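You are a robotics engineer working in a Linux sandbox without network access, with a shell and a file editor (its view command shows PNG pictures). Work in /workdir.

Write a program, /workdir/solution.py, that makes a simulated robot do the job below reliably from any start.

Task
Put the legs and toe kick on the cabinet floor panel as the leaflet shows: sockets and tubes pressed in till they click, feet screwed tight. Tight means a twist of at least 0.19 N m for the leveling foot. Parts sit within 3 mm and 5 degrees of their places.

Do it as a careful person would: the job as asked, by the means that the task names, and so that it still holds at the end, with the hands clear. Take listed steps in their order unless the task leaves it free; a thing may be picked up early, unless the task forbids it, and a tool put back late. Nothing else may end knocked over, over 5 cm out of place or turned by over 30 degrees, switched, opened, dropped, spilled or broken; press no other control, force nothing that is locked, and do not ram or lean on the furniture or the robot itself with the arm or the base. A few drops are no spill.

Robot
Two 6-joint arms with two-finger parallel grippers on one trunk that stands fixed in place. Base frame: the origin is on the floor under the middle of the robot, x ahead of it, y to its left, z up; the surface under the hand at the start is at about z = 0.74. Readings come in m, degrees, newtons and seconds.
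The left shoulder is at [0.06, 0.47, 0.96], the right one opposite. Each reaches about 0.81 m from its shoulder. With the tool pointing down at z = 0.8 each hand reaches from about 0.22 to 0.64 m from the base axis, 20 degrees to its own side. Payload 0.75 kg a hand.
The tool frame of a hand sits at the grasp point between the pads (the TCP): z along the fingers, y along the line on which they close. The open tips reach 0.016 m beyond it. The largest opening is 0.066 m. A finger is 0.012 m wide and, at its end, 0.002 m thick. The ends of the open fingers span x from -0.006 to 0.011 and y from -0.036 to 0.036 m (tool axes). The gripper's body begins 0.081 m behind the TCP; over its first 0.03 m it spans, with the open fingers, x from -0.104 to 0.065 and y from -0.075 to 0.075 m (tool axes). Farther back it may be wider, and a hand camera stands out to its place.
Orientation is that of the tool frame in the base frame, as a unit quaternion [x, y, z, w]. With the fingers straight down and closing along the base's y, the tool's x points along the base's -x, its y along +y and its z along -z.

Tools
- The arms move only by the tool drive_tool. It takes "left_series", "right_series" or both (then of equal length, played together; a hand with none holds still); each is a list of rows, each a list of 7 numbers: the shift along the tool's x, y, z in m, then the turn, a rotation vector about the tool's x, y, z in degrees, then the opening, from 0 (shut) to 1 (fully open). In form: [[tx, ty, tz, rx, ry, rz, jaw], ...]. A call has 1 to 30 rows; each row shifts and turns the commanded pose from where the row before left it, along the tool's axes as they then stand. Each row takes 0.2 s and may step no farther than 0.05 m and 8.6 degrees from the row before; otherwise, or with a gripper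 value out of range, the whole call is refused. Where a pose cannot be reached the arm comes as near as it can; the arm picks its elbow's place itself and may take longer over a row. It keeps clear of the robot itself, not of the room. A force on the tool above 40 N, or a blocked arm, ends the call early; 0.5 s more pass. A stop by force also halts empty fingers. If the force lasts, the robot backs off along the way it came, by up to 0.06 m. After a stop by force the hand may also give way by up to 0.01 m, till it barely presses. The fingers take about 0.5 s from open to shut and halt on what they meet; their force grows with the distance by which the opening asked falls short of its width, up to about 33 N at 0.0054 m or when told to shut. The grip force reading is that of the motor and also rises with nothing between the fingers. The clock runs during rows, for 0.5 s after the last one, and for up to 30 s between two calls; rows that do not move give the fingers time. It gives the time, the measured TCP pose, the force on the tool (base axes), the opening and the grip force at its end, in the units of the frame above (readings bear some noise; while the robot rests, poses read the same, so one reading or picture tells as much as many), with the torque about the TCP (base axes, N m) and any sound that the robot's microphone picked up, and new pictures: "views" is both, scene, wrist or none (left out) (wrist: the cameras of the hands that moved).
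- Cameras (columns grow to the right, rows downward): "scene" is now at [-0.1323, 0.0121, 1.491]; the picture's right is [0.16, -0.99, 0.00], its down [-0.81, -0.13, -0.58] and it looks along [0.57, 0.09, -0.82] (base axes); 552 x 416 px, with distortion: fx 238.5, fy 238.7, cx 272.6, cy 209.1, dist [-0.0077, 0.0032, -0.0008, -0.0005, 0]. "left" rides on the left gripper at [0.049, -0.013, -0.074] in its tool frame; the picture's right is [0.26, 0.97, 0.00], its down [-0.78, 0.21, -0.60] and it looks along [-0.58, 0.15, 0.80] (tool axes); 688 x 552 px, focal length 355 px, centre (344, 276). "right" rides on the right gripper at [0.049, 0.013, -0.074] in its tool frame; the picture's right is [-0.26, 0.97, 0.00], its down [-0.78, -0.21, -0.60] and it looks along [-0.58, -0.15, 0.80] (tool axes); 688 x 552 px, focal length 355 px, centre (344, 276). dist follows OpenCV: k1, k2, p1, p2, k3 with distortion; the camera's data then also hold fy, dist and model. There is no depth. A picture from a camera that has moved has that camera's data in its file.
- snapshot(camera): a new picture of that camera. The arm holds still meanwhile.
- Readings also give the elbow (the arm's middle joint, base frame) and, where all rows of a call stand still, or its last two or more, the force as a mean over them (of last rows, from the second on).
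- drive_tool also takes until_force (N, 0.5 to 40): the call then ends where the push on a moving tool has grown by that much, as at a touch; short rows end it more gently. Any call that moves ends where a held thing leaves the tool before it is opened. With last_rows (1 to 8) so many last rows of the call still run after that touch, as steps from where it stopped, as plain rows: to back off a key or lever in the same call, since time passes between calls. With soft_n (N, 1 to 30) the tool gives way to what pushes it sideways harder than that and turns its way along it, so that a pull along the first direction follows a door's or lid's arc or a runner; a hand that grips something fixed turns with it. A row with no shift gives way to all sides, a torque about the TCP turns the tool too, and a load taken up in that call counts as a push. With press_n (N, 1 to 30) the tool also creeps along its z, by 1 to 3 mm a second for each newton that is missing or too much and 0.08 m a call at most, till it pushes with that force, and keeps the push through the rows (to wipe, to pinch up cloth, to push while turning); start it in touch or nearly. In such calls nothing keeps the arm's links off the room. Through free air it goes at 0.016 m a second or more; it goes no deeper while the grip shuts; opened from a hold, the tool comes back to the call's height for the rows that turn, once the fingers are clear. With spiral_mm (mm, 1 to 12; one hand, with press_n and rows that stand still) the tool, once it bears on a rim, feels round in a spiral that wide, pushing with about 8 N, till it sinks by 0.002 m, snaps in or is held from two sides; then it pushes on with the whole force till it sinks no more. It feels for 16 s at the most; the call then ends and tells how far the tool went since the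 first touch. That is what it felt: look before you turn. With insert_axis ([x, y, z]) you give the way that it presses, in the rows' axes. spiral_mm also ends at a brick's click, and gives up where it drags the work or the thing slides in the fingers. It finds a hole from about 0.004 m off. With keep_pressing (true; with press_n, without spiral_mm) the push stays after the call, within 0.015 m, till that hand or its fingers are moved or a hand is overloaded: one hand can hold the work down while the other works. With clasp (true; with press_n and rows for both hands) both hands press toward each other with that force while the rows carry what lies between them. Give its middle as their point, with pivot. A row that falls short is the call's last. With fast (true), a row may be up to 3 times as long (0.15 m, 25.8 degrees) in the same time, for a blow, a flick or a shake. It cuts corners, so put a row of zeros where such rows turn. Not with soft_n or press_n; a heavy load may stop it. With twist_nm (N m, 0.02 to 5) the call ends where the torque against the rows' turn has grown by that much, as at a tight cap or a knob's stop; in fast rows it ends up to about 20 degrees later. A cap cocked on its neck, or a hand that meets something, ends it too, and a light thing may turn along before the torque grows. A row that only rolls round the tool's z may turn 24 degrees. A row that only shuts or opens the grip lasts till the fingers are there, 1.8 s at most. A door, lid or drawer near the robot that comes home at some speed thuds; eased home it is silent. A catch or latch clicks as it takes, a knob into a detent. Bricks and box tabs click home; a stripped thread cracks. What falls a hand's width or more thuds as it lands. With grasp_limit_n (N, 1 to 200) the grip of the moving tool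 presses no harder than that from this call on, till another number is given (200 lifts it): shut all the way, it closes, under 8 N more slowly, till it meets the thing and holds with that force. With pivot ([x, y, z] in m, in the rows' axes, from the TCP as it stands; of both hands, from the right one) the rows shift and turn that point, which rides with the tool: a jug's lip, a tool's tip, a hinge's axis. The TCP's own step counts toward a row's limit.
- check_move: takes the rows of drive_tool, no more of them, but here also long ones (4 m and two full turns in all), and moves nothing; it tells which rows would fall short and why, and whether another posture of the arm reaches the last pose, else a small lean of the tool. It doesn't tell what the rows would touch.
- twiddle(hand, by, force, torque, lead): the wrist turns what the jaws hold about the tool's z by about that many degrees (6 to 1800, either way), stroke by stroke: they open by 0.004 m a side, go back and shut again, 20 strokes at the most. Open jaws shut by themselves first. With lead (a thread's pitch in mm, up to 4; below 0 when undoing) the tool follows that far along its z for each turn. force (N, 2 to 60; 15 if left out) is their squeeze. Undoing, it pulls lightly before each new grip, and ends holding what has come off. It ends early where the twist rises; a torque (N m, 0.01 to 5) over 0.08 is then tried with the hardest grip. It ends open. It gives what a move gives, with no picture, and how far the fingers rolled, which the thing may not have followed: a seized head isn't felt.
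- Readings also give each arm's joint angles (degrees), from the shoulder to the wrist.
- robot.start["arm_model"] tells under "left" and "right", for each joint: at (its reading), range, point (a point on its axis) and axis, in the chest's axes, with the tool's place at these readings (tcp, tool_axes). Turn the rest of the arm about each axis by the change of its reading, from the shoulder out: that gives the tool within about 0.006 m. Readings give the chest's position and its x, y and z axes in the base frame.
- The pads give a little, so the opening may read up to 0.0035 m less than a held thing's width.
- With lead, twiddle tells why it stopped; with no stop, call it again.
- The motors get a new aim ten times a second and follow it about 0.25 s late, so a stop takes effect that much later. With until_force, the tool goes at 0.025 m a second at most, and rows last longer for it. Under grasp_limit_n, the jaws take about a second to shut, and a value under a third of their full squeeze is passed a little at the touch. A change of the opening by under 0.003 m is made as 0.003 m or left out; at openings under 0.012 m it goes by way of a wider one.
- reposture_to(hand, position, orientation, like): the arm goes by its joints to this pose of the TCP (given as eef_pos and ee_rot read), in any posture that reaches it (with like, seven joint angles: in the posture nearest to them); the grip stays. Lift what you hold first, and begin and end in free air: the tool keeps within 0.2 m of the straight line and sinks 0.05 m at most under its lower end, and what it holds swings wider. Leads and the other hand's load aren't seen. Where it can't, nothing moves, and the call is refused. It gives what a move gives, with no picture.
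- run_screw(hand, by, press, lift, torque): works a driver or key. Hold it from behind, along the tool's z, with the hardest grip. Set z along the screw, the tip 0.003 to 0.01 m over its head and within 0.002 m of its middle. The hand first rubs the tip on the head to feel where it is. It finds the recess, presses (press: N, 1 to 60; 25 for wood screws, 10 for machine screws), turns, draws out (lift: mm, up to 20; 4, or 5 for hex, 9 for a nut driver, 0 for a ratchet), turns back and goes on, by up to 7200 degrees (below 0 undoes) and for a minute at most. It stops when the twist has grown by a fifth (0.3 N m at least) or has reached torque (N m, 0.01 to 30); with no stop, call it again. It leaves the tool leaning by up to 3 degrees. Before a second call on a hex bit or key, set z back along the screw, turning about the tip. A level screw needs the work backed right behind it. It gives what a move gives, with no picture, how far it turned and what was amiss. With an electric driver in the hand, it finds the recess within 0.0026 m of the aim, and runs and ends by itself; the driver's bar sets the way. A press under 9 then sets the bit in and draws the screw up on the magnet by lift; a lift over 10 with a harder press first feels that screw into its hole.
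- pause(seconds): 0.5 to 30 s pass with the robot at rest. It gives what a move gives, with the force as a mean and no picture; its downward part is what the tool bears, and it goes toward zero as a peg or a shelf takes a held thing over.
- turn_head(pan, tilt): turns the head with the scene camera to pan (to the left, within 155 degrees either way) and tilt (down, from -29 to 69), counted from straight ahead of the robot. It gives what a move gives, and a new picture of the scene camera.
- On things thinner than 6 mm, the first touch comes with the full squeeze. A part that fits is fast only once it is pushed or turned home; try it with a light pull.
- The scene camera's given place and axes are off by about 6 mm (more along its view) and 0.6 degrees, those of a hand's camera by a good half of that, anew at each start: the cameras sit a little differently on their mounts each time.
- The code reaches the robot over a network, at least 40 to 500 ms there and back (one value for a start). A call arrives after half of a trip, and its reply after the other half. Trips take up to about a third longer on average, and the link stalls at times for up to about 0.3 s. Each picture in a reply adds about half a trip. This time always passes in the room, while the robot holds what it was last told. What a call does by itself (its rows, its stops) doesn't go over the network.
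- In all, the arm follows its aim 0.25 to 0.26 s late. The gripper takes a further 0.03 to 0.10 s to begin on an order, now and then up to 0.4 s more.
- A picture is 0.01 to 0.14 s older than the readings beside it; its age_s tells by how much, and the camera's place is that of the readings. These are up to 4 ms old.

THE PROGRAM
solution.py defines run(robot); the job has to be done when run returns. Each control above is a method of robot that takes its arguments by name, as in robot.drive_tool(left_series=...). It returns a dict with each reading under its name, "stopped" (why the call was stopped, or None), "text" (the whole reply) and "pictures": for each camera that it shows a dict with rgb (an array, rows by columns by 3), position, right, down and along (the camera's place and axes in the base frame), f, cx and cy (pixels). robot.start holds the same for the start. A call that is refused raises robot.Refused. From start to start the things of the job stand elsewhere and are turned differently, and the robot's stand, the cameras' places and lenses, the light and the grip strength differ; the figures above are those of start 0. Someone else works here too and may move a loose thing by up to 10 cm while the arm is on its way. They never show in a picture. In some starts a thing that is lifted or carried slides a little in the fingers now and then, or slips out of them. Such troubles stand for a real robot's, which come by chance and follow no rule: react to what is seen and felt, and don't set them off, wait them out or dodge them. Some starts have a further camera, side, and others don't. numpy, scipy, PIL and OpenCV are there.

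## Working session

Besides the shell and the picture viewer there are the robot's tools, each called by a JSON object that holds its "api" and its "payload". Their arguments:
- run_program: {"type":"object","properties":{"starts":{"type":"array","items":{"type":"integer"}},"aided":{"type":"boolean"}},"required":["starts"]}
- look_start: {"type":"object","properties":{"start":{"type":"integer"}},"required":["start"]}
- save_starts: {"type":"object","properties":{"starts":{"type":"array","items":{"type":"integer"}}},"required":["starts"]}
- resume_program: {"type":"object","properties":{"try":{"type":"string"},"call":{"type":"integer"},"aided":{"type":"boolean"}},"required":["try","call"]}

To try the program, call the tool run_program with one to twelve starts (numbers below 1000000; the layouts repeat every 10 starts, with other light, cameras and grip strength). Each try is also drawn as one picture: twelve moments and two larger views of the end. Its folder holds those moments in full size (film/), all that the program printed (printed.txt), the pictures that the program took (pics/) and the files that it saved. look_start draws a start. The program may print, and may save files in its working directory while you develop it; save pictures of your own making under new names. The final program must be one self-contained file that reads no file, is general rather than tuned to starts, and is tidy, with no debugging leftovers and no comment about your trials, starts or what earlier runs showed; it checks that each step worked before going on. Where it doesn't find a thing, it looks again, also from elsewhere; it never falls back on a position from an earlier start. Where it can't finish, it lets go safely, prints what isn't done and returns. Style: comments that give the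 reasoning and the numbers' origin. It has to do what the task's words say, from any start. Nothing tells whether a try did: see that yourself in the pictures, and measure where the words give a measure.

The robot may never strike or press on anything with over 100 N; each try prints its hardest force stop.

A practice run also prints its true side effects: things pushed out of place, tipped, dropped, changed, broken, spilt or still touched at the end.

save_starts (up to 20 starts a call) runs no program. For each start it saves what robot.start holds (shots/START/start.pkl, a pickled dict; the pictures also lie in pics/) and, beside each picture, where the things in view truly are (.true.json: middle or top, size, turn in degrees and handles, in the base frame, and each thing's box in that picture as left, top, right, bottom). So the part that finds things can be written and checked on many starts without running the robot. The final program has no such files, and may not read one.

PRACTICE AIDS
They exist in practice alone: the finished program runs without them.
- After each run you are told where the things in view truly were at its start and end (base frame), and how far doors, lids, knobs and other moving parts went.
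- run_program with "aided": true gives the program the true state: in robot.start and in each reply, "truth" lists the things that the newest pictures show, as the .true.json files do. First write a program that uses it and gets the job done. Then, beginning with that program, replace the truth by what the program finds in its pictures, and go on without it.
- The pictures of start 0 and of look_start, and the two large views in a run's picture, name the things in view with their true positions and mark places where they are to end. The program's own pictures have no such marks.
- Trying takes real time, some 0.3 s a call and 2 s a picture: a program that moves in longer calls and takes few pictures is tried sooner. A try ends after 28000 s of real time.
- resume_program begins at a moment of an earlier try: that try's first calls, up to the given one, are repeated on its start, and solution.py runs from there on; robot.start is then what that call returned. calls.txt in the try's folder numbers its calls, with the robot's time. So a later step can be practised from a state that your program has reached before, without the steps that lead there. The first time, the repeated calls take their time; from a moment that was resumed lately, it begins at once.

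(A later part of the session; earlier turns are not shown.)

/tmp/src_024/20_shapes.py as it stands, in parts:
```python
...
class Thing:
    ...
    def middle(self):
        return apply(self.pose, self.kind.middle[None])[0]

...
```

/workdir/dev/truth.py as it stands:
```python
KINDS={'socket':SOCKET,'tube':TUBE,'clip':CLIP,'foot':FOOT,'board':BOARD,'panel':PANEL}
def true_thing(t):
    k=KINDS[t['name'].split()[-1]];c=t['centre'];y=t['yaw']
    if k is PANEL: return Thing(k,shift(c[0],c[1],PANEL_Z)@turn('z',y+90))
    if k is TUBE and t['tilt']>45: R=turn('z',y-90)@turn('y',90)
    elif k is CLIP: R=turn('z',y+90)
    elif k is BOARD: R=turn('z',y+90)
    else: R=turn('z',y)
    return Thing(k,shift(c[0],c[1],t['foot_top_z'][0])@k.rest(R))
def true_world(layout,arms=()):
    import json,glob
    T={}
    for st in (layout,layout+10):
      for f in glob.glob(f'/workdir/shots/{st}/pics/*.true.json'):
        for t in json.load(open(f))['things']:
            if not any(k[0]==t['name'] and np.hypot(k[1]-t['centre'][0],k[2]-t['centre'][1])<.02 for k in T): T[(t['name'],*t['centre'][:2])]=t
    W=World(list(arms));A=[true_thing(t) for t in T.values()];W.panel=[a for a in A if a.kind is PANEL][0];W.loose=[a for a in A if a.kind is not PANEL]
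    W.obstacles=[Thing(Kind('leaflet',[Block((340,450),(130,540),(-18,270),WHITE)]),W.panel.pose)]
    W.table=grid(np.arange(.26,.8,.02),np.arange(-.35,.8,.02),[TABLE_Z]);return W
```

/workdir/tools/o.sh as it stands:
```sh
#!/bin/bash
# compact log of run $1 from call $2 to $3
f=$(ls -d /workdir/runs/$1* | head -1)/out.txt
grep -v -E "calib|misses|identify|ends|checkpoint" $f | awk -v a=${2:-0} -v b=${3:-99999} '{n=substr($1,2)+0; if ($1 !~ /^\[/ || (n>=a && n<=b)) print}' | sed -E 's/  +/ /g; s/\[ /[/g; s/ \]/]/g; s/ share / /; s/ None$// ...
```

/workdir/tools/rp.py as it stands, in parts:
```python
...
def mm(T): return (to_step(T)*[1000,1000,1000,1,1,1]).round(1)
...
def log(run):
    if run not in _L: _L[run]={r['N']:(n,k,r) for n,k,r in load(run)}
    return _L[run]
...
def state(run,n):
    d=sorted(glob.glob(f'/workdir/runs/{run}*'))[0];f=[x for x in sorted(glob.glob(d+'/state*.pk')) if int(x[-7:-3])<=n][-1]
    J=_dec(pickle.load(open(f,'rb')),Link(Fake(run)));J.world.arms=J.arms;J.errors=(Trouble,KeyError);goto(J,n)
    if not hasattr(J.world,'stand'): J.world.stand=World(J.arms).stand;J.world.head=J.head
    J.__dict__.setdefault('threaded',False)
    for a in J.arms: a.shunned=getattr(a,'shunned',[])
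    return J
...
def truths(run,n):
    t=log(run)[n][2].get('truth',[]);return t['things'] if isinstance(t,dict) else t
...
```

```bash
cd /workdir; tools/o.sh 024_start37 585 612 | grep -v true; echo ...; tools/o.sh 024_start37 1195 1263 | grep -v "true"; echo ....; tools/o.sh 024_start39 0 12;  tools/o.sh 024_start39 305 324 | grep -v "^ "
```

```text
[587 1184s] tighten 0.12 15.7 [10.8 -10.1 3.7] -75.3
[588 1186s] tighten 0.17 16.0 [6.6 -8.7 4.5] -67.6
[589 1187s] tighten 0.08 15.8 [6.6 -7.8 4.6] -60.2
[590 1188s] tighten 0.03 15.3 [6.3 -7.3 5.] -52.2
[591 1190s] tighten 0.0 15.8 [8.2 -7. 5.2] -44.0
[592 1191s] tighten 0.07 15.9 [7.4 -8. 4.1] -35.9
[593 1193s] tighten 0.06 15.8 [6.8 -6. 3.3] -26.9
[594 1194s] tighten -0.01 16.2 [5.7 -6.2 3.3] -18.6
[594 1194s] stroke 1.4 18 8 9 0.08 [5.7 -6.2 3.3] [-1.7 5.6 -9.7] 1.1
[598 1199s] seat 0.44 n 98 [-1.5 0.4 2.4 -0.1 -0.2 -0.2]
[598 1199s] TROUBLE the panel is not where it was
[606 1216s] panel [(267, 0.91), (84, 0.58)]
[606 1216s] board [(53, 1.0)]
[608 1222s] seat 0.81 n 326 [-0.3 1.4 0.2 -0. -0. -0.4]
[608 1222s] part foot 0.88 n 206 [-0.8 4.2 1.8 -1.7 -0.1 0.]
[608 1222s] off [-0.3 5.1 3.1 2.8 0. 0.]
[610 1226s] seat 0.87 n 146 [-0.1 0.2 2. -0. 0. 0.2]
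[610 1226s] part foot 0.88 n 262 [0.4 -1. -1.6 -0.2 0.4 -0.]
...
[1197 2204s] nudged 0.0288 0.0296 [-0.7 0.3 0.9 0.2 0.4 0.2]
[1201 2209s] seat 0.73 n 586 [0. -0.4 -0.8 0.1 -0.1 0.]
[1201 2209s] part clip 0.75 n 106 [0.3 -0.3 0.1 -0.2 0.2 1.3]
[1201 2209s] clip miss -0.1 0.5 1 left [1.3 -15.2 16.1 -20.9 158.8 3.7]
[1201 2209s] == the board left 7.4 True -25 tilts 20.0 20.0
[1203 2214s] head 0.88 n 289 [-0.5 -0. -0.1 -0. -0. -0.1]
[1203 2214s] held board 1.00 n 35 [0.5 0.3 -0. -0. 0. 0.1]
[1204 2214s] take board 1.00 n 304 [-0.7 0. 0.7 0.1 0.2 -0.2]
[1206 2218s] at grasp [-0.6 -0.1 -0.5 0.1 0.1 -0.] [-8.7 5.4 1.8]
[1207 2220s] gripped 0.0158 [1.1 -0.7 0.5]
[1211 2223s] head 0.88 n 283 [-0.6 -0. -0.1 -0. -0. -0.1]
[1211 2223s] held board 1.00 n 32 [-0. -1.6 -0. -0.8 -0. 0.]
[1212 2226s] TROUBLE stopped in row 5 (left hand): the force on the tool passed its limit at 40 N (the readings are from after the stop); the commanded pose is now the me
[1216 2232s] head 0.88 n 287 [-0.6 -0. -0.1 -0. -0. -0.1]
[1216 2232s] held board 0.99 n 64 [-0.7 -1.1 -3. -2. 0. 0.1]
[1219 2235s] head 0.88 n 290 [-0.6 -0.1 -0.1 -0. -0. -0.1]
[1219 2235s] held board 0.95 n 63 [-0. -1. -0.4 0.2 -0.1 0.1]
[1221 2240s] down [-0.2 -1.7 1.7 -0.4 -0.5 -0.3] [0.1 -1.3 4.9]
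[1226 2247s] panel [(73, 0.54), (262, 0.88)]
[1226 2247s] board [(50, 0.95)]
[1228 2256s] seat 0.84 n 678 [-0.1 0.4 -0.4 0.1 -0.1 -0.3]
[1228 2256s] part clip 0.80 n 118 [0.2 -0.1 -0.1 -0. 0.4 -0.]
[1228 2256s] clip miss 0.1 0.6 1 right [-2.7 -15. 16.1 0. 160. 0.]
[1231 2268s] seat 0.80 n 668 [-1.3 -0.5 -0.9 0. -0.1 0.3]
[1231 2268s] part clip 0.80 n 115 [-0. -0.1 -0. 0. 0.2 -0.2]
[1231 2268s] clip miss -0.1 0.3 1 left [-2.7 -15. 16.1 0. 160. 0.]
[1231 2268s] == the board left 0.1 True 0 tilts 0.0 0.0
[1233 2272s] head 0.88 n 289 [-0.6 -0.2 -0.1 -0. -0. -0.1]
[1233 2272s] held board 0.94 n 46 [0.3 0.2 -0. 0. 0. 0.1]
[1234 2272s] take board 0.78 n 231 [0.5 1.7 0.2 1.2 -0.4 -0.2]
[1237 2278s] at grasp [0.1 -0.1 0.7 -0.2 0.1 0.3] [4.4 1.5 -1.8]
[1238 2280s] gripped 0.0158 [2.6 -0.3 -1.1]
[1241 2281s] head 0.88 n 289 [-0.7 -0.2 -0.1 -0. -0. -0.1]
[1241 2281s] held board 0.93 n 56 [0.1 1.2 0. -0. 0.2 0.2]
[1244 2287s] head 0.89 n 146 [-0.7 -0.1 -0.1 0. -0. -0.1]
[1244 2287s] held board 0.99 n 79 [0.4 -0.1 0.8 -0.2 0.1 -0.1]
[1246 2292s] seat 0.99 n 86 [-0.2 1. 0.2 -0. -0.1 -0.2]
[1248 2292s] head 0.88 n 109 [-0.4 -0.7 -0. 0. -0. 0.]
[1248 2292s] held board 0.99 n 75 [-0.2 1. -0.5 0.1 0.3 -0.1]
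[1250 2296s] over [0.2 0.1 5.1 0. 0. 0.]
[1252 2299s] sunk [1.6 1.2 15.8 -0. -0.3 0.] [0. 0.4 -1.5]
[1253 2300s] sunk [-0. 0.2 8.8 -0.2 -0. 0.3] [-0.1 0.1 -1.3]
[1254 2302s] sunk [1. -0.8 3.6 -0.5 -0.3 0.3] [0.7 -0.7 -1.3]
[1255 2303s] sunk [-0. 0.9 0.4 0. -0.1 0.1] [0. 1.2 3.6]
[1261 2314s] head 0.85 n 200 [-0.5 -0.8 -0.1 0. -0. 0.1]
[1261 2314s] held board 0.98 n 118 [0.8 0.8 0. 0. -0. 0.1]
[1261 2314s] DONE the board
[1263 2318s] real 3296 cpu 126
....
[3 11s] panel [(243, 0.97), (10, 0.43)]
[3 11s] board [(55, 0.91), (47, 0.78)]
[8 22s] TROUBLE row 6 (row 6: the arm would meet the robot's body; short by 0.005 m and 4.0 degrees)
[11 30s] panel [(243, 0.97), (9, 0.43)]
[11 30s] board [(55, 0.91)]
 File "solution.py", line 2309, in work
 if self.advance(seat):
 ~~~~~~~~~~~~^^^^^^
 File "solution.py", line 2274, in advance
 carry = self.plan(world.lying(seat.kind), seat)
 File "solution.py", line 2232, in plan
 raise Trouble(f"no hand can bring {describe(seat)}")
<run_path>.Trouble: no hand can bring the tube at the front left

During handling of the above exception, another exception occurred:

Traceback (most recent call last):
 File "solution.py", line 2450, in run
 try: _run(_Logged(robot))
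 ~~~~^^^^^^^^^^^^^^^^
 File "solution.py", line 2337, in run
 job.work()
 ~~~~~~~~^^
 File "solution.py", line 2318, in work
 trace("TROUBLE", trouble)
 ~~~~~^^^^^^^^^^^^^^^^^^^^
 File "solution.py", line 2381, in trace
 if _TR[0]>=MAX_TROUBLE: raise RuntimeError('too many troubles')
 ^^^^^^^^^^^^^^^^^^^^^^^^^^^^^^^^^^^^^^^
RuntimeError: too many troubles

[305 602s] push 24 [0.2876 0.2123 0.8291] [2.1 -2.9 26.5]
[306 604s] push 30 [0.2888 0.2111 0.8277] [2.9 -3.5 33.3] snap
[310 609s] seat 0.94 n 294 [-1.7 1.2 0.3 -0. -0. -0.2]
[310 609s] part tube 0.76 n 69 [-0.1 0. 0. 0. -0.1 -0.]
[310 609s] off [-0.1 0. 0. 0.1 0. 0.]
[310 609s] DONE the tube at the front right
[310 609s] == the tube at the front left left 37.2 False 0.0 tilts 48.0 40.0
[312 615s] take tube 0.81 n 157 [2.1 -1.1 -1.5 0. 0.1 0.]
[315 620s] TROUBLE row 2 (row 2: joint 2 at its end (1 is at the shoulder); short by 0.005 m and 0.0 degrees)
[321 631s] panel [(224, 0.91), (51, 0.53)]
[321 631s] board [(47, 0.94)]
[321 631s] TROUBLE no hand can bring the tube at the front left
[324 636s] panel [(223, 0.91), (51, 0.53)]
[324 636s] board [(47, 0.94)]
[324 636s] TROUBLE no hand can bring the tube at the front left
<run_path>.Trouble: no hand can bring the tube at the front left

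During handling of the above exception, another exception occurred:

Traceback (most recent call last):
RuntimeError: too many troubles
```

```bash
cd /workdir; cat > /tmp/a.py <<'EOF'
exec(open('/workdir/tools/rp.py').read())
run='024_start39'
L=log(run);J=state(run,310);a=J.arms[0]
print(a.limits.T, a.errors.round(3))
for n in list(range(311,319)):
    nm,k,r=L[n]
    print(n,nm,r.get('left_joint angles'),r.get('left_eef_pos'),r.get('left_ft_force'),[v for kk,v in r.items() if 'reach' in kk],len(k.get('left_series',[])),[(t['centre'],t['tilt'],int(t['yaw'])) for t in truths(run,n) if 'tube' in t['name'] and t['centre'][2]<.78])
J=state(run,321)
print([(t.kind.name,t.middle.round(3),mm(t.pose)[3:]) for t in J.world.loose])
print(L[8][2]['text'][:600])
run='024_start37';L=log(run)
for n in list(range(1206,1217)):
    nm,k,r=L[n]
    print(n,nm,r.get('left_joint angles'),r.get('left_eef_pos'),r.get('left_ft_force'),len(k.get('left_series',[])),[(t['centre'],t['tilt'],int(t['yaw'])) for t in truths(run,n) if 'board' in t['name'] or 'panel' in t['name']])
print(np.round(L[1212][1]['left_series'],3)[:8])
EOF
python3 /tmp/a.py | cut -c1-700; tools/o.sh 024_start37 520 594 | grep -v -E "seat|part" | cut -c1-110
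```

```text
[[-175. -104.    2. -175. -105. -175.]
 [ 175.   70.  178.  175.  126.  175.]] [-0.22  -0.31   0.181  1.013 -0.337  3.254  0.022  0.071  0.046  0.036 -0.001 -0.015  0.001  0.061  0.246 -0.002 -0.002 -0.004  0.245  0.001  0.023]
311 drive_tool [31.9, 53.6, 0.0, 66.5, 31.1, 13.7, 9.6] [0.6276, 0.088, 0.807] [-5.4, 2.3, 2.0] [] 12 [([0.669, 0.045, 0.755], 90, 80)]
312 snapshot None None None [] 0 [([0.669, 0.045, 0.755], 90, 80)]
313 drive_tool [32.2, 67.3, 0.0, 44.5, 18.5, 21.3, 23.0] [0.6614, 0.0637, 0.7759] [-9.0, 5.4, 1.7] [] 8 [([0.669, 0.045, 0.755], 90, 80)]
314 drive_tool [32.3, 70.1, 0.0, 40.4, 18.8, 22.5, 23.1] [0.6649, 0.0589, 0.7692] [-8.8, 5.4, 5.3] [] 4 [([0.669, 0.045, 0.755], 90, 80)]
315 drive_tool [32.3, 70.1, 0.0, 40.4, 18.8, 22.4, 23.1] [0.665, 0.0587, 0.7692] [-8.6, 5.2, 4.5] ['row 2 (row 2: joint 2 at its end (1 is at the shoulder); short by 0.005 m and 0.0 degrees)'] 3 [([0.669, 0.045, 0.755], 90, 80)]
316 drive_tool [32.6, 70.1, 0.0, 40.0, 19.9, 22.3, 22.3] [0.6636, 0.0535, 0.7722] [-7.6, 4.0, 5.3] [] 2 [([0.669, 0.045, 0.755], 90, 80)]
317 drive_tool [32.6, 62.7, 0.0, 51.5, 26.6, 17.5, 15.2] [0.6518, 0.0602, 0.7943] [10.0, -5.6, -3.6] [] 4 [([0.669, 0.045, 0.755], 90, 80)]
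318 drive_tool [32.6, 56.5, 0.0, 60.4, 35.6, 14.3, 5.9] [0.6388, 0.0663, 0.8167] [8.0, -4.3, -3.8] [] 3 [([0.669, 0.045, 0.755], 90, 80)]
[('clip', array([0.569, 0.655, 0.756]), array([ 0. ,  0. , 88.1])), ('clip', array([0.372, 0.67 , 0.756]), array([ 0. ,  0. , 68.3])), ('tube', array([0.67 , 0.032, 0.754]), array([ 8.2, 89.9, -8.2])), ('foot', array([0.642, 0.316, 0.757]), array([0., 0., 0.])), ('foot', array([ 0.56 , -0.147,  0.757]), array([ 0.,  0., -0.])), ('foot', array([ 0.445, -0.08 ,  0.757]), array([0., 0., 0.])), ('board', array([0.386, 0.787, 0.789]), array([  0. ,   0. , 119.8])), ('foot', array([0.56 , 0.26 , 0.757]), array([  0.,   0., -30.]))]
time: 21.8
left_eef_pos: [0.1873, 0.4044, 0.8963]
left_ee_rot: [0.485, 0.799, 0.311, -0.172]
left_ft_force: [-1.8, 1.4, -0.4]
left_wrist_torque: [-0.05, -0.09, 0.01]
left_finger_gap: 0.0661
left_grasp_force: 0.1
left_joint angles: [58.3, -5.9, 0.0, 142.9, -22.1, 80.3, 7.0]
left_elbow: [0.0752, 0.4461, 1.2651]
left hand out of reach, approached as far as the arm can: row 6 (row 6: the arm would meet the robot's body; short by 0.005 m and 4.0 degrees)
right_eef_pos: [0.2013, -0.6799, 1.1086]
right_ee_rot: [0.46, 0.884, -0.027, 0.079]
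right_ft_force: [0.7, -0.5, 0.6]
right_wrist_torque: [0.06, 0.
1206 drive_tool [25.2, 66.5, 0.0, 30.6, 3.8, 53.2, -69.9] [0.6849, 0.1643, 0.8151] [-8.7, 5.4, 1.8] 3 [([0.419, 0.203, 0.749], 0, -90), ([0.691, 0.175, 0.789], 0, -88)]
1207 drive_tool [25.6, 67.3, 0.0, 29.0, 3.3, 54.3, -69.4] [0.684, 0.1609, 0.8142] [1.1, -0.7, 0.5] 2 [([0.419, 0.203, 0.749], 0, -90), ([0.705, 0.172, 0.79], 25, -89)]
1208 drive_tool [25.6, 67.7, 0.0, 26.0, 2.9, 58.3, -68.8] [0.6814, 0.1627, 0.8228] [2.5, -0.5, -7.7] 4 [([0.419, 0.203, 0.749], 0, -90), ([0.701, 0.174, 0.798], 24, -89)]
1209 drive_tool [25.6, 68.8, 0.0, 18.0, 2.4, 65.1, -68.0] [0.6831, 0.1628, 0.8529] [-4.5, 2.2, -2.7] 1 [([0.419, 0.203, 0.749], 0, -90), ([0.702, 0.173, 0.828], 24, -89)]
1210 snapshot None None None 0 [([0.419, 0.203, 0.749], 0, -90), ([0.702, 0.173, 0.829], 24, -89)]
1211 snapshot None None None 0 [([0.419, 0.203, 0.749], 0, -90), ([0.702, 0.173, 0.829], 24, -89)]
1212 drive_tool [27.2, 63.8, 0.0, 33.0, 3.4, 62.1, -66.2] [0.6467, 0.1564, 0.8168] [-12.0, 5.3, 0.1] 17 [([0.419, 0.203, 0.749], 0, -90), ([0.662, 0.166, 0.791], 17, -89)]
1213 drive_tool [27.2, 63.3, 0.0, 28.4, 2.8, 66.4, -65.6] [0.651, 0.1558, 0.8475] [0.1, -0.4, -7.2] 5 [([0.419, 0.203, 0.749], 0, -90), ([0.666, 0.165, 0.821], 18, -89)]
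1214 drive_tool [-21.2, 15.3, 0.0, 116.1, 16.7, 35.0, -51.9] [0.4557, 0.5878, 0.8445] [6.3, 2.6, -6.1] 17 [([0.419, 0.203, 0.749], 0, -90), ([0.459, 0.6, 0.814], 3, -15)]
1215 snapshot None None None 0 [([0.419, 0.203, 0.749], 0, -90), ([0.459, 0.6, 0.814], 3, -15)]
1216 snapshot None None None 0 [([0.419, 0.203, 0.749], 0, -90), ([0.459, 0.6, 0.814], 3, -15)]
[[-0.007 -0.004 -0.008  0.769 -0.228 -0.164  0.   ]
 [-0.007 -0.004 -0.008  0.765 -0.213 -0.164  0.   ]
 [-0.007 -0.005 -0.009  0.847 -0.219 -0.181  0.   ]
 [-0.008 -0.008 -0.012  1.052 -0.248 -0.225  0.   ]
 [-0.009 -0.011 -0.014  1.268 -0.264 -0.271  0.   ]
 [-0.01  -0.015 -0.017  1.529 -0.268 -0.328  0.   ]
 [-0.009 -0.02  -0.02   1.817 -0.246 -0.392  0.   ]
 [-0.008 -0.027 -0.022  2.12  -0.188 -0.463  0.   ]]
[522 1057s] stroke 5.7 5 18 19 0.1 [-8.1 6.5 1.2] [0.2 1.6 0.4] 5.7
[526 1064s] true sock t1 [0.747, 0.788] foot [0.503, 0.07, 0.852] y4 
[531 1074s] descend [-1.1 0.4 -5.1 0. 0. 0.] [7.8 -9. 0.]
[535 1081s] descend [-1.5 1.9 -1.5 0. 0. 0.] [2.7 -2.7 -0.6]
[540 1089s] descend [-0.6 0.7 -3.9 0. 0. 0.] [7.5 -9.2 -0.5]
[543 1098s] stroke 4.4 5 18 19 0.13 [-6.7 7.2 2.] [-1. 2.3 -5.7] 4.4
[547 1105s] true sock t1 [0.747, 0.788] foot [0.502, 0.07, 0.851] y-129 
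[552 1114s] descend [-0.2 -1. 1.4 0. 0. 0.] [-5.4 5.1 -1.]
[557 1123s] descend [-0. -0.1 3.7 0. 0. 0.] [-1.4 1. -0.3]
[560 1131s] stroke 3.5 5 18 19 0.1 [-6.9 6.2 0.9] [-0.6 0.2 0.5] 3.3
[564 1138s] true sock t1 [0.747, 0.787] foot [0.502, 0.069, 0.85] y98 
[567 1148s] stroke 2.7 5 18 19 0.09 [-7.3 6.9 0.1] [-1.1 0.3 -3.8] 2.2
[571 1155s] true sock t1 [0.747, 0.788] foot [0.502, 0.069, 0.848] y-36 
[575 1163s] descend [-1. -0.9 -0.3 0. 0. 0.] [7. -8.8 0.1]
[580 1172s] descend [-1.6 1.8 -6.9 0. 0. 0.] [7.8 -8.3 -0.7]
[584 1179s] descend [-2.9 4.1 -8.5 0. 0. 0.] [-0.3 0.2 0.1]
[587 1184s] tighten 0.12 15.7 [10.8 -10.1 3.7] -75.3
[588 1186s] tighten 0.17 16.0 [6.6 -8.7 4.5] -67.6
[589 1187s] tighten 0.08 15.8 [6.6 -7.8 4.6] -60.2
[590 1188s] tighten 0.03 15.3 [6.3 -7.3 5.] -52.2
[591 1190s] tighten 0.0 15.8 [8.2 -7. 5.2] -44.0
[592 1191s] tighten 0.07 15.9 [7.4 -8. 4.1] -35.9
[593 1193s] tighten 0.06 15.8 [6.8 -6. 3.3] -26.9
[594 1194s] tighten -0.01 16.2 [5.7 -6.2 3.3] -18.6
[594 1194s] stroke 1.4 18 8 9 0.08 [5.7 -6.2 3.3] [-1.7 5.6 -9.7] 1.1
```

```bash
cd /workdir; cat > /tmp/a.py <<'EOF'
exec(open('/workdir/tools/rp.py').read())
run='024_start37';L=log(run)
for n in list(range(567,587)):
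    nm,k,r=L[n]
    if nm=='snapshot': continue
    s=[x for x in k if 'series' in x][0];side=s[:-7]
    R=Rotation.from_quat(r[side+'_ee_rot']).as_matrix();tot=np.array(k[s])[:,:3].sum(0)
    print(n,side,r[side+'_joint angles'],np.round(np.array(r[side+'_eef_pos'])*1000,1),r[side+'_ft_force'],len(k[s]),'cmd',(R@tot*1000).round(1))
EOF
python3 /tmp/a.py | cut -c1-700; cat tools/strokes.py; python3 tools/strokes.py 024 3
```

```text
567 left [40.0, 56.3, 0.0, 39.4, 8.1, 79.3, -66.1] [500.9  64.3 849.5] [-7.3, 6.9, 0.1] 21 cmd [-7.7  6.1 -5.1]
568 left [40.0, 56.3, 0.0, 39.5, 8.1, 79.4, -66.2] [500.7  64.4 849.5] [-0.6, 0.4, 0.1] 1 cmd [ 0.8 -0.   5.4]
569 left [40.0, 56.3, 0.0, 39.4, 8.1, 79.5, -66.2] [500.5  64.6 849.6] [-0.8, 1.1, -0.2] 1 cmd [0. 0. 0.]
570 left [48.8, 59.7, 0.0, 32.8, -20.3, 85.0, 80.7] [505.9  65.9 859.4] [-8.2, 9.8, 0.3] 20 cmd [3.  7.2 4.8]
572 left [49.0, 60.8, 0.0, 28.3, -20.8, 88.6, 79.7] [506.2  64.9 872.4] [-3.9, 5.7, -2.3] 5 cmd [ 0.6 -1.7 18.7]
573 left [49.0, 59.6, 0.0, 29.8, -21.0, 87.4, 80.9] [507.7  63.9 878.1] [8.8, -9.8, 0.7] 5 cmd [ 0.8 -1.1 11.9]
574 left [49.1, 59.8, 0.0, 31.9, -20.9, 85.5, 81.3] [506.1  63.7 863.9] [0.8, 0.1, 2.1] 6 cmd [ -3.    2.3 -29.6]
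575 left [49.1, 60.0, 0.0, 32.0, -20.9, 85.3, 81.4] [505.9  63.1 861.8] [7.0, -8.8, 0.1] 4 cmd [3.7 1.7 9.7]
576 left [49.1, 59.0, 0.0, 30.2, -20.8, 87.4, 80.3] [506.   63.1 881. ] [0.3, -0.5, -3.0] 6 cmd [ 3.1 -1.4 28.7]
577 left [49.1, 60.1, 0.0, 30.9, -20.8, 87.0, 81.0] [504.4  65.2 865.9] [-6.5, 7.7, -0.7] 5 cmd [ -2.8   4.8 -31.9]
578 left [49.1, 60.0, 0.0, 29.6, -20.9, 86.6, 80.9] [508.8  61.1 875. ] [6.6, -9.4, 0.5] 5 cmd [ 3.9 -2.9 18. ]
579 left [49.0, 59.4, 0.0, 33.6, -21.1, 84.4, 81.1] [506.1  65.4 859.2] [9.6, -10.6, -0.9] 5 cmd [ -2.2   3.1 -11.8]
580 left [49.0, 59.3, 0.0, 34.6, -21.0, 83.6, 81.1] [505.4  65.7 855.2] [7.8, -8.3, -0.7] 4 cmd [-2.9 -1.1 -7.4]
581 left [49.0, 59.9, 0.0, 29.2, -21.0, 88.2, 80.1] [506.7  64.8 877.6] [-6.7, 8.5, -0.7] 5 cmd [ 1.  -1.2 14. ]
582 left [49.0, 59.9, 0.0, 28.2, -20.6, 87.9, 80.5] [508.3  61.2 882.2] [3.8, -4.1, 0.5] 5 cmd [ 0.3 -0.9  6.7]
583 left [49.0, 60.0, 0.0, 33.5, -21.1, 85.0, 81.5] [504.4  67.8 854.3] [-3.5, 4.9, 1.5] 6 cmd [ -3.7   6.2 -33.3]
584 left [49.0, 59.9, 0.0, 33.6, -21.1, 85.0, 81.5] [504.2  68.1 853.7] [-0.3, 0.2, 0.1] 4 cmd [-0.1 -0.7  7.8]
585 left [49.0, 59.7, 0.0, 34.2, -21.0, 84.0, 81.5] [504.8  66.5 852.8] [9.5, -11.0, 1.7] 1 cmd [0. 0. 0.]
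586 left [49.0, 59.9, 0.0, 33.9, -20.9, 84.3, 81.5] [505.   66.5 852.8] [3.0, -1.9, 10.0] 5 cmd [ -5.7   2.4 -25.8]
import re,sys,glob
for d in sorted(glob.glob(f'/workdir/runs/{sys.argv[1]}*')):
    yaw=None;st=None;line='';tt=[]
    for l in open(d+'/out.txt'):
        l=re.sub(r'\s+',' ',l).replace('[ ','[').replace(' ]',']')
        if '] screw ' in l:
            if line: print(line)
            line=d[-7:]+' '+l.split('] ')[0][1:].split()[0]+' '+' '.join(l.split()[3:])+':'
        m=re.search(r'stroke (\S+) (\d+) (\d+) (\d+) (\S+) \[(.*?)\] \[(.*?)\]',l)
        if m: st=m
        m=re.search(r'sock t(\d+) \[(\S+), (\S+)\] foot \[.*, (\S+)\] y(\S+)',l)
        if m:
            y=int(m[5])
            if st and yaw is not None:
                cmd=int(st[3])*7.5;did=(yaw-y+20)%360-20;f=[float(x) for x in st[6].split()];p=[float(x) for x in st[7].split()]
                if float(st[1])<float(sys.argv[2]) or int(m[1])>0 or cmd-did>25: line+=f' ({st[1]} s{st[2]} {cmd:.0f}/{did} T{st[5]} F{(f[0]**2+f[1]**2)**.5:.0f} d{(p[0]**2+p[1]**2)**.5:.0f}'+(f' TILT{m[1]}' if m[1]!='0' else '')+')'
                st=None
            yaw=y
        m=re.search(r'tighten (\S+)',l)
        if m: tt.append(m[1])
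        elif tt: line+=f' tighten{len(tt)}:'+','.join(tt[:1]+tt[1:][-2:]);tt=[]
    if line: print(line)
start30 374 left 33: (2.1 s5 128/127 T0.13 F3 d1) tighten8:0.11,0.11,0.11 (1.1 s18 60/60 T0.11 F2 d1) tighten8:0.12,0.16,0.27 (0.5 s18 60/59 T0.27 F1 d1) tighten3:0.32,0.38,0.49 (0.0 s18 22/17 T0.49 F5 d1)
start30 507 left 33: (2.1 s5 120/119 T0.14 F1 d2) tighten8:0.06,0.04,0.08 (1.5 s18 60/60 T0.08 F1 d1) tighten8:0.11,0.26,0.34 (0.5 s18 60/58 T0.34 F3 d1) tighten2:0.31,0.51 (0.1 s18 8/9 T0.51 F1 d2)
start30 640 left 33: (1.9 s5 98/97 T0.1 F2 d1) tighten8:0.09,0.07,0.07 (1.0 s18 60/59 T0.07 F4 d1) tighten8:0.09,0.07,0.11 (0.6 s18 60/59 T0.11 F2 d0) tighten6:0.05,0.35,0.47 (0.1 s18 45/43 T0.47 F2 d0)
start30 783 left 33: (2.1 s5 82/82 T0.08 F2 d2) tighten8:0.07,0.09,0.1 (1.3 s18 60/60 T0.09 F2 d1) tighten8:0.09,0.09,0.1 (0.7 s18 60/59 T0.09 F2 d2) tighten7:0.12,0.38,0.62 (0.4 s18 52/45 T0.62 F2 d2)
start31 345 left 17: (12.2 s5 120/120 T0.1 F9 d1 TILT1) (11.0 s5 120/120 T0.13 F8 d0 TILT1) (9.9 s5 120/120 T0.12 F10 d3 TILT1) (8.4 s5 120/120 T0.12 F8 d1 TILT1) (7.9 s5 120/119 T0.18 F10 d2 TILT1) (6.9 s5 120/121 T0.09 F3 d2 TILT1) (6.0 s5 120/119 T0.16 F11 d2 TILT1) (5.0 s5 120/119 T0.1 F8 d3 TILT1) (3.5 s5 120/120 T0.16 F9 d2 TILT1) (2.6 s5 120/119 T0.14 F9 d5 TILT1) (1.7 s5 45/44 T0.12 F11 d2 TILT1) tighten8:0.07,0.05,-0.01 (1.3 s18 60/60 T0.1 F7 d5 TILT1) tighten8:0.05,0.11,0.1 (0.6 s18 60/60 T0.12 F2 d3) tighten8:0.15,0.04,0.02 (0.8 s18 60/59 T0.1 F8 d6) tighten7:0.07,0.38,0.77 (0.0 s18 52/48 T0.82 F9 d3)
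start31 674 left 33: (2.0 s5 98/97 T0.13 F3 d0) tighten8:0.09,0.14,0.15 (1.2 s18 60/59 T0.15 F2 d0) tighten8:0.11,0.11,0.15 (0.7 s18 60/59 T0.15 F1 d0) tighten4:0.19,0.38,0.47 (0.2 s18 30/28 T0.47 F1 d1)
start31 813 left 33: (2.0 s5 98/97 T0.11 F2 d2) tighten8:0.13,0.13,0.11 (1.1 s18 60/59 T0.11 F1 d1) tighten8:0.12,0.16,0.13 (0.7 s18 60/59 T0.13 F4 d2) tighten6:0.14,0.33,0.44 (0.1 s18 45/43 T0.44 F5 d0)
start31 974 left 33: (2.3 s5 90/96 T0.12 F1 d2) tighten8:0.14,0.12,0.13 (1.4 s18 60/59 T0.13 F1 d2) tighten8:0.14,0.1,0.09 (1.0 s18 60/59 T0.09 F2 d2) tighten5:0.13,0.4,0.71 (0.5 s18 38/33 T0.71 F1 d1)
start32 401 right 15: (11.8 s5 105/104 T0.14 F10 d1 TILT1) (6.7 s5 105/110 T0.1 F12 d4 TILT1) (5.4 s5 105/105 T0.13 F11 d4 TILT1) (4.2 s5 105/105 T0.13 F11 d4 TILT1) (3.6 s5 105/107 T0.09 F12 d8 TILT1) (2.9 s5 105/106 T0.1 F13 d3 TILT1) tighten8:0.1,0.12,0.1 (1.9 s18 60/61 T0.07 F8 d3 TILT2) tighten8:0.22,0.15,0.1 (1.7 s18 60/61 T0.08 F8 d5 TILT3)
start32 700 right 16: tighten8:0.09,0.14,0.2 (0.4 s18 60/59 T0.38 F7 d1) tighten1:0.64 (-0.5 s18 8/4 T0.65 F10 d4)
start32 790 left 33: (2.3 s5 128/127 T0.11 F2 d1 TILT1) tighten8:0.04,0.08,0.11 (1.2 s18 60/59 T0.11 F3 d0) tighten8:0.13,0.4,0.52 (0.6 s18 52/58 T0.52 F3 d1)
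start32 914 left 33: (7.7 s5 240/230 T0.07 F5 d1 TILT1) (5.2 s5 240/238 T0.1 F4 d2 TILT1) (3.6 s5 240/239 T0.13 F2 d3 TILT1) tighten8:0.09,0.13,0.09 (1.7 s18 60/60 T0.09 F5 d2) tighten8:0.1,0.12,0.12 (1.5 s18 60/59 T0.12 F1 d2) tighten8:0.09,0.11,0.07 (0.8 s18 60/59 T0.07 F2 d2) tighten8:0.12,0.13,0.21 (0.4 s18 60/60 T0.21 F2 d1) tighten3:0.28,0.36,0.58 (-0.2 s18 15/19 T0.58 F1 d1)
start32 1106 left 33: (1.9 s5 105/104 T0.08 F2 d0) tighten8:0.12,0.14,0.1 (1.0 s18 60/60 T0.09 F1 d0) tighten8:0.1,0.11,0.11 (0.3 s18 60/60 T0.11 F4 d0) tighten7:0.12,0.37,0.83 (-0.2 s18 45/38 T0.83 F5 d4)
start33 454 left 33: (12.9 s5 240/238 T0.13 F6 d2 TILT1) (10.4 s5 240/235 T0.11 F8 d2 TILT1) (8.5 s5 240/239 T0.12 F0 d2 TILT1) (6.4 s5 240/239 T0.11 F7 d2 TILT1) (4.5 s5 240/239 T0.12 F7 d2 TILT1) (2.5 s5 158/156 T0.07 F2 d2) tighten8:0.14,0.14,0.12 (1.2 s18 60/59 T0.12 F7 d1) tighten4:0.11,0.3,0.44 (0.5 s18 30/29 T0.44 F8 d1)
start33 592 left 33: (9.9 s5 232/239 T-0.02 F6 d24 TILT10)
start33 645 left 33: (2.0 s5 105/103 T0.16 F1 d2) tighten8:0.11,0.08,0.12 (1.3 s18 60/60 T0.12 F1 d0) tighten8:0.06,0.1,0.12 (0.7 s18 60/59 T0.12 F2 d0) tighten3:0.22,0.31,0.46 (0.3 s18 22/21 T0.46 F1 d1)
start33 776 left 33: (13.2 s5 240/239 T0.16 F2 d3 TILT1) (10.3 s5 240/240 T0.09 F1 d4 TILT2) (8.4 s5 240/196 T0.14 F1 d4 TILT2) tighten8:0.11,0.14,0.15 (8.0 s18 60/59 T0.15 F1 d1 TILT3)
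start33 879 left 33: (1.7 s5 82/82 T0.13 F4 d1) tighten8:0.14,0.16,0.12 (1.0 s18 60/59 T0.12 F1 d1) tighten8:0.14,0.12,0.13 (0.6 s18 52/59 T0.13 F2 d1) tighten5:0.21,0.42,0.66 (0.1 s18 38/30 T0.66 F2 d3)
start33 1029 left 33: (1.9 s5 98/98 T0.08 F3 d2) tighten8:0.11,0.14,0.07 (1.2 s18 60/59 T0.07 F2 d1) tighten8:0.15,0.11,0.18 (0.6 s18 60/60 T0.18 F2 d1) tighten4:0.2,0.42,0.48 (-0.0 s18 30/28 T0.48 F3 d1)
start34 342 left 33: (12.6 s5 240/239 T0.1 F4 d2 TILT1) (8.6 s5 240/239 T0.07 F10 d3 TILT1) (4.4 s5 240/239 T0.13 F5 d2 TILT1) (2.5 s5 165/163 T0.1 F3 d4 TILT1) tighten8:0.09,0.13,0.1 (1.2 s18 60/60 T0.1 F3 d0) tighten6:0.1,0.37,0.64 (0.5 s18 45/42 T0.64 F5 d1)
start34 534 left 33: (2.4 s5 150/149 T0.09 F1 d3) tighten8:0.1,0.08,0.11 (1.1 s18 60/60 T0.11 F2 d1) tighten8:0.1,0.37,0.52 (0.7 s18 60/51 T0.52 F3 d2)
start34 685 left 33: (10.3 s5 232/240 T-0.08 F10 d23 TILT8)
start34 754 left 33: (6.3 s5 240/239 T0.14 F3 d1 TILT1) (4.2 s5 240/240 T0.14 F4 d2 TILT1) (2.2 s5 135/133 T0.1 F2 d2 TILT1) tighten8:0.06,0.07,0.15 (1.1 s18 60/60 T0.15 F2 d1) tighten8:0.09,0.22,0.38 (0.6 s18 60/58 T0.38 F4 d1) tighten2:0.43,0.59 (0.1 s18 8/9 T0.59 F4 d2)
start34 881 left 33: (7.8 s5 240/236 T0.11 F1 d1 TILT1) (6.0 s5 240/237 T0.13 F2 d1 TILT1) (4.2 s5 240/239 T0.11 F2 d2 TILT1) (2.2 s5 98/96 T0.11 F3 d2 TILT1) tighten8:0.07,0.04,0.12 (1.4 s18 60/59 T0.12 F4 d1) tighten8:0.05,0.17,0.07 (0.8 s18 60/60 T0.07 F1 d1) tighten8:0.06,0.39,0.84 (0.3 s18 60/51 T0.84 F4 d3)
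start35 409 right 19: (7.6 s5 135/130 T0.03 F10 d4 TILT1) (6.3 s5 135/135 T0.12 F9 d1 TILT1) (5.8 s5 135/136 T0.11 F9 d2 TILT1) (4.6 s5 135/136 T0.12 F10 d1 TILT1) (3.7 s5 135/136 T0.14 F8 d1 TILT1) (2.5 s5 75/73 T0.05 F10 d3 TILT1) tighten8:0.11,-0.02,-0.07 (1.9 s18 60/59 T0.08 F3 d4 TILT1) tighten8:0.11,-0.06,-0.03 (1.8 s18 60/60 T0.09 F1 d1 TILT1) tighten8:0.14,0.12,0.18 (1.1 s18 60/58 T0.38 F5 d1 TILT1) tighten1:0.69 (-0.1 s18 8/3 T0.74 F10 d0 TILT1)
start35 654 left 33: (1.9 s5 105/104 T0.09 F3 d3) tighten8:0.1,0.08,0.13 (1.1 s18 60/59 T0.13 F2 d2) tighten8:0.13,0.13,0.16 (0.4 s18 60/59 T0.16 F2 d2) tighten6:0.13,0.4,0.88 (-0.1 s18 45/40 T0.88 F2 d1)
start35 840 left 33: (11.0 s5 240/241 T0.12 F10 d2 TILT1) tighten8:0.1,0.1,0.11 (1.7 s18 60/60 T0.11 F5 d0) tighten8:0.14,0.09,0.1 (1.8 s18 60/59 T0.1 F8 d0 TILT1) tighten5:0.14,0.31,0.44 (1.7 s18 38/36 T0.44 F9 d1)
start35 972 left 33: tighten1:0.75 (1.0 s18 8/3 T0.75 F1 d1)
start35 1040 left 33: (6.6 s5 240/237 T0.12 F2 d2 TILT1) (5.1 s5 240/240 T0.06 F3 d2 TILT1) (2.8 s5 158/156 T0.12 F2 d3 TILT1) tighten8:0.11,0.1,0.12 (1.6 s18 60/60 T0.12 F1 d1) tighten4:0.2,0.44,0.47 (0.3 s18 30/28 T0.47 F1 d1)
start36 386 left 14: (7.4 s5 98/96 T0.12 F7 d3 TILT1) (7.0 s5 98/95 T0.11 F4 d4 TILT1) (6.0 s5 98/96 T0.11 F7 d4 TILT1) (5.6 s5 98/96 T0.17 F7 d3 TILT1) (4.4 s5 98/97 T0.1 F6 d5 TILT2) (3.7 s5 98/88 T0.09 F0 d6 TILT2) (3.0 s5 98/98 T0.14 F9 d1 TILT2) (2.2 s5 82/82 T0.14 F6 d4 TILT2) tighten8:0.05,-0.12,-0.13 (1.2 s18 60/60 T0.1 F4 d7 TILT3)
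start36 669 left 16: tighten8:0.04,-0.2,-0.12 (1.4 s18 60/60 T0.12 F7 d2 TILT4)
start36 724 left 15: tighten8:0.04,-0.01,-0.03 (0.4 s18 60/60 T0.12 F10 d1) tighten5:0.22,0.31,0.69 (-0.3 s18 38/24 T0.8 F9 d1)
start36 801 left 33: (13.2 s5 240/239 T0.08 F1 d1 TILT1) (10.7 s5 240/239 T0.11 F2 d2 TILT1) (8.9 s5 240/239 T0.15 F2 d1 TILT2) (5.2 s5 240/239 T0.09 F3 d3 TILT1) (3.3 s5 195/137 T0.09 F1 d4 TILT2) tighten8:0.11,0.17,0.11 (2.6 s18 60/57 T0.12 F7 d7 TILT4)
start36 962 left 33: tighten8:0.13,0.28,0.39 (1.2 s18 60/58 T0.39 F1 d1) tighten2:0.42,0.58 (0.3 s18 15/7 T0.58 F0 d1)
start36 1039 left 33: (2.0 s5 98/95 T0.12 F1 d1) tighten8:0.12,0.13,0.13 (1.1 s18 60/59 T0.13 F5 d1) tighten8:0.15,0.11,0.11 (0.6 s18 60/60 T0.11 F2 d1) tighten7:0.1,0.41,0.46 (0.1 s18 52/44 T0.46 F6 d1)
start36 1223 left 33: (1.8 s5 38/44 T0.12 F1 d1) tighten8:0.15,0.07,0.09 (1.2 s18 60/59 T0.09 F1 d0) tighten8:0.17,0.17,0.16 (0.2 s18 60/59 T0.16 F1 d0) tighten8:0.17,0.17,0.19 (-0.2 s18 60/59 T0.19 F0 d0) tighten3:0.28,0.42,0.46 (-0.8 s18 15/21 T0.46 F1 d1)
start37 395 left 18: (10.4 s5 128/127 T0.08 F6 d2 TILT1) (9.6 s5 128/127 T0.11 F10 d4 TILT1) (8.0 s5 128/124 T0.12 F9 d7 TILT2)
start37 495 left 19: (8.6 s5 135/134 T0.11 F8 d2 TILT2) (5.7 s5 135/136 T0.1 F10 d2 TILT1) (4.4 s5 135/133 T0.13 F10 d3 TILT1) (3.5 s5 135/133 T0.1 F9 d1 TILT1) (2.7 s5 135/134 T0.09 F10 d1 TILT1) tighten8:0.12,0.06,-0.01 (1.4 s18 60/60 T0.08 F8 d6 TILT3)
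start37 641 left 19: (2.6 s5 135/136 T0.07 F9 d1 TILT1) tighten8:0.13,0.02,0.07 (1.1 s18 60/60 T0.14 F2 d3) tighten4:0.24,0.35,0.53 (0.1 s18 30/24 T0.54 F4 d2)
start37 754 left 33: (2.0 s5 82/81 T0.14 F2 d1) tighten8:0.1,0.16,0.1 (1.2 s18 52/60 T0.1 F2 d1) tighten8:0.15,0.13,0.13 (0.7 s18 60/59 T0.13 F2 d1) tighten8:0.13,0.42,0.65 (0.2 s18 60/44 T0.65 F2 d1)
start37 887 left 33: (1.9 s5 98/96 T0.12 F3 d1) tighten8:0.11,0.15,0.16 (1.1 s18 60/60 T0.16 F0 d1) tighten8:0.15,0.12,0.12 (0.6 s18 60/59 T0.12 F2 d1) tighten7:0.11,0.42,0.45 (0.1 s18 52/45 T0.45 F1 d1)
start37 1055 left 33: (12.2 s5 240/239 T0.13 F3 d0 TILT1) (10.5 s5 240/239 T0.13 F1 d0 TILT1) (8.4 s5 240/236 T0.09 F0 d1 TILT1) (6.7 s5 240/237 T0.07 F1 d1 TILT1) (4.7 s5 240/238 T0.11 F2 d2 TILT1) (3.0 s5 142/143 T0.14 F1 d1 TILT1) tighten8:0.12,0.17,0.14 (2.2 s18 60/59 T0.14 F1 d3 TILT1) tighten8:0.15,0.16,0.16 (1.2 s18 60/60 T0.16 F2 d2 TILT1) tighten4:0.21,0.41,0.65 (0.8 s18 30/26 T0.65 F2 d1 TILT1)
start38 381 left 33: (2.1 s5 128/127 T0.11 F1 d1) tighten8:0.09,0.09,0.13 (1.1 s18 60/59 T0.13 F3 d1) tighten8:0.13,0.12,0.27 (0.8 s18 60/59 T0.27 F7 d1) tighten3:0.33,0.39,0.47 (0.3 s18 22/19 T0.47 F8 d1)
start38 538 left 33: (2.1 s5 120/119 T0.13 F2 d2) tighten8:0.08,0.16,0.14 (1.2 s18 60/59 T0.14 F2 d1) tighten8:0.08,0.26,0.4 (0.6 s18 60/59 T0.4 F1 d2) tighten3:0.43,0.28,0.76 (0.1 s18 22/6 T0.76 F1 d1)
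start38 695 left 33: (2.3 s5 150/155 T0.15 F1 d1) tighten8:0.1,0.06,0.13 (0.9 s18 60/59 T0.13 F1 d1) tighten7:0.08,0.43,0.82 (0.5 s18 52/46 T0.82 F0 d2)
start38 829 left 33: (12.7 s5 240/239 T0.16 F1 d0 TILT1) (9.9 s5 240/238 T0.08 F2 d0 TILT1) (7.9 s5 240/239 T0.05 F1 d1 TILT1) (6.0 s5 240/239 T0.08 F2 d1 TILT1) (4.0 s5 232/238 T0.06 F1 d1 TILT1) (2.1 s5 112/111 T0.09 F0 d0 TILT1) tighten8:0.15,0.12,0.08 (1.1 s18 60/59 T0.08 F1 d1) tighten8:0.12,0.17,0.27 (0.5 s18 60/59 T0.27 F3 d2) tighten3:0.35,0.39,0.61 (-0.2 s18 22/18 T0.61 F1 d2)
```

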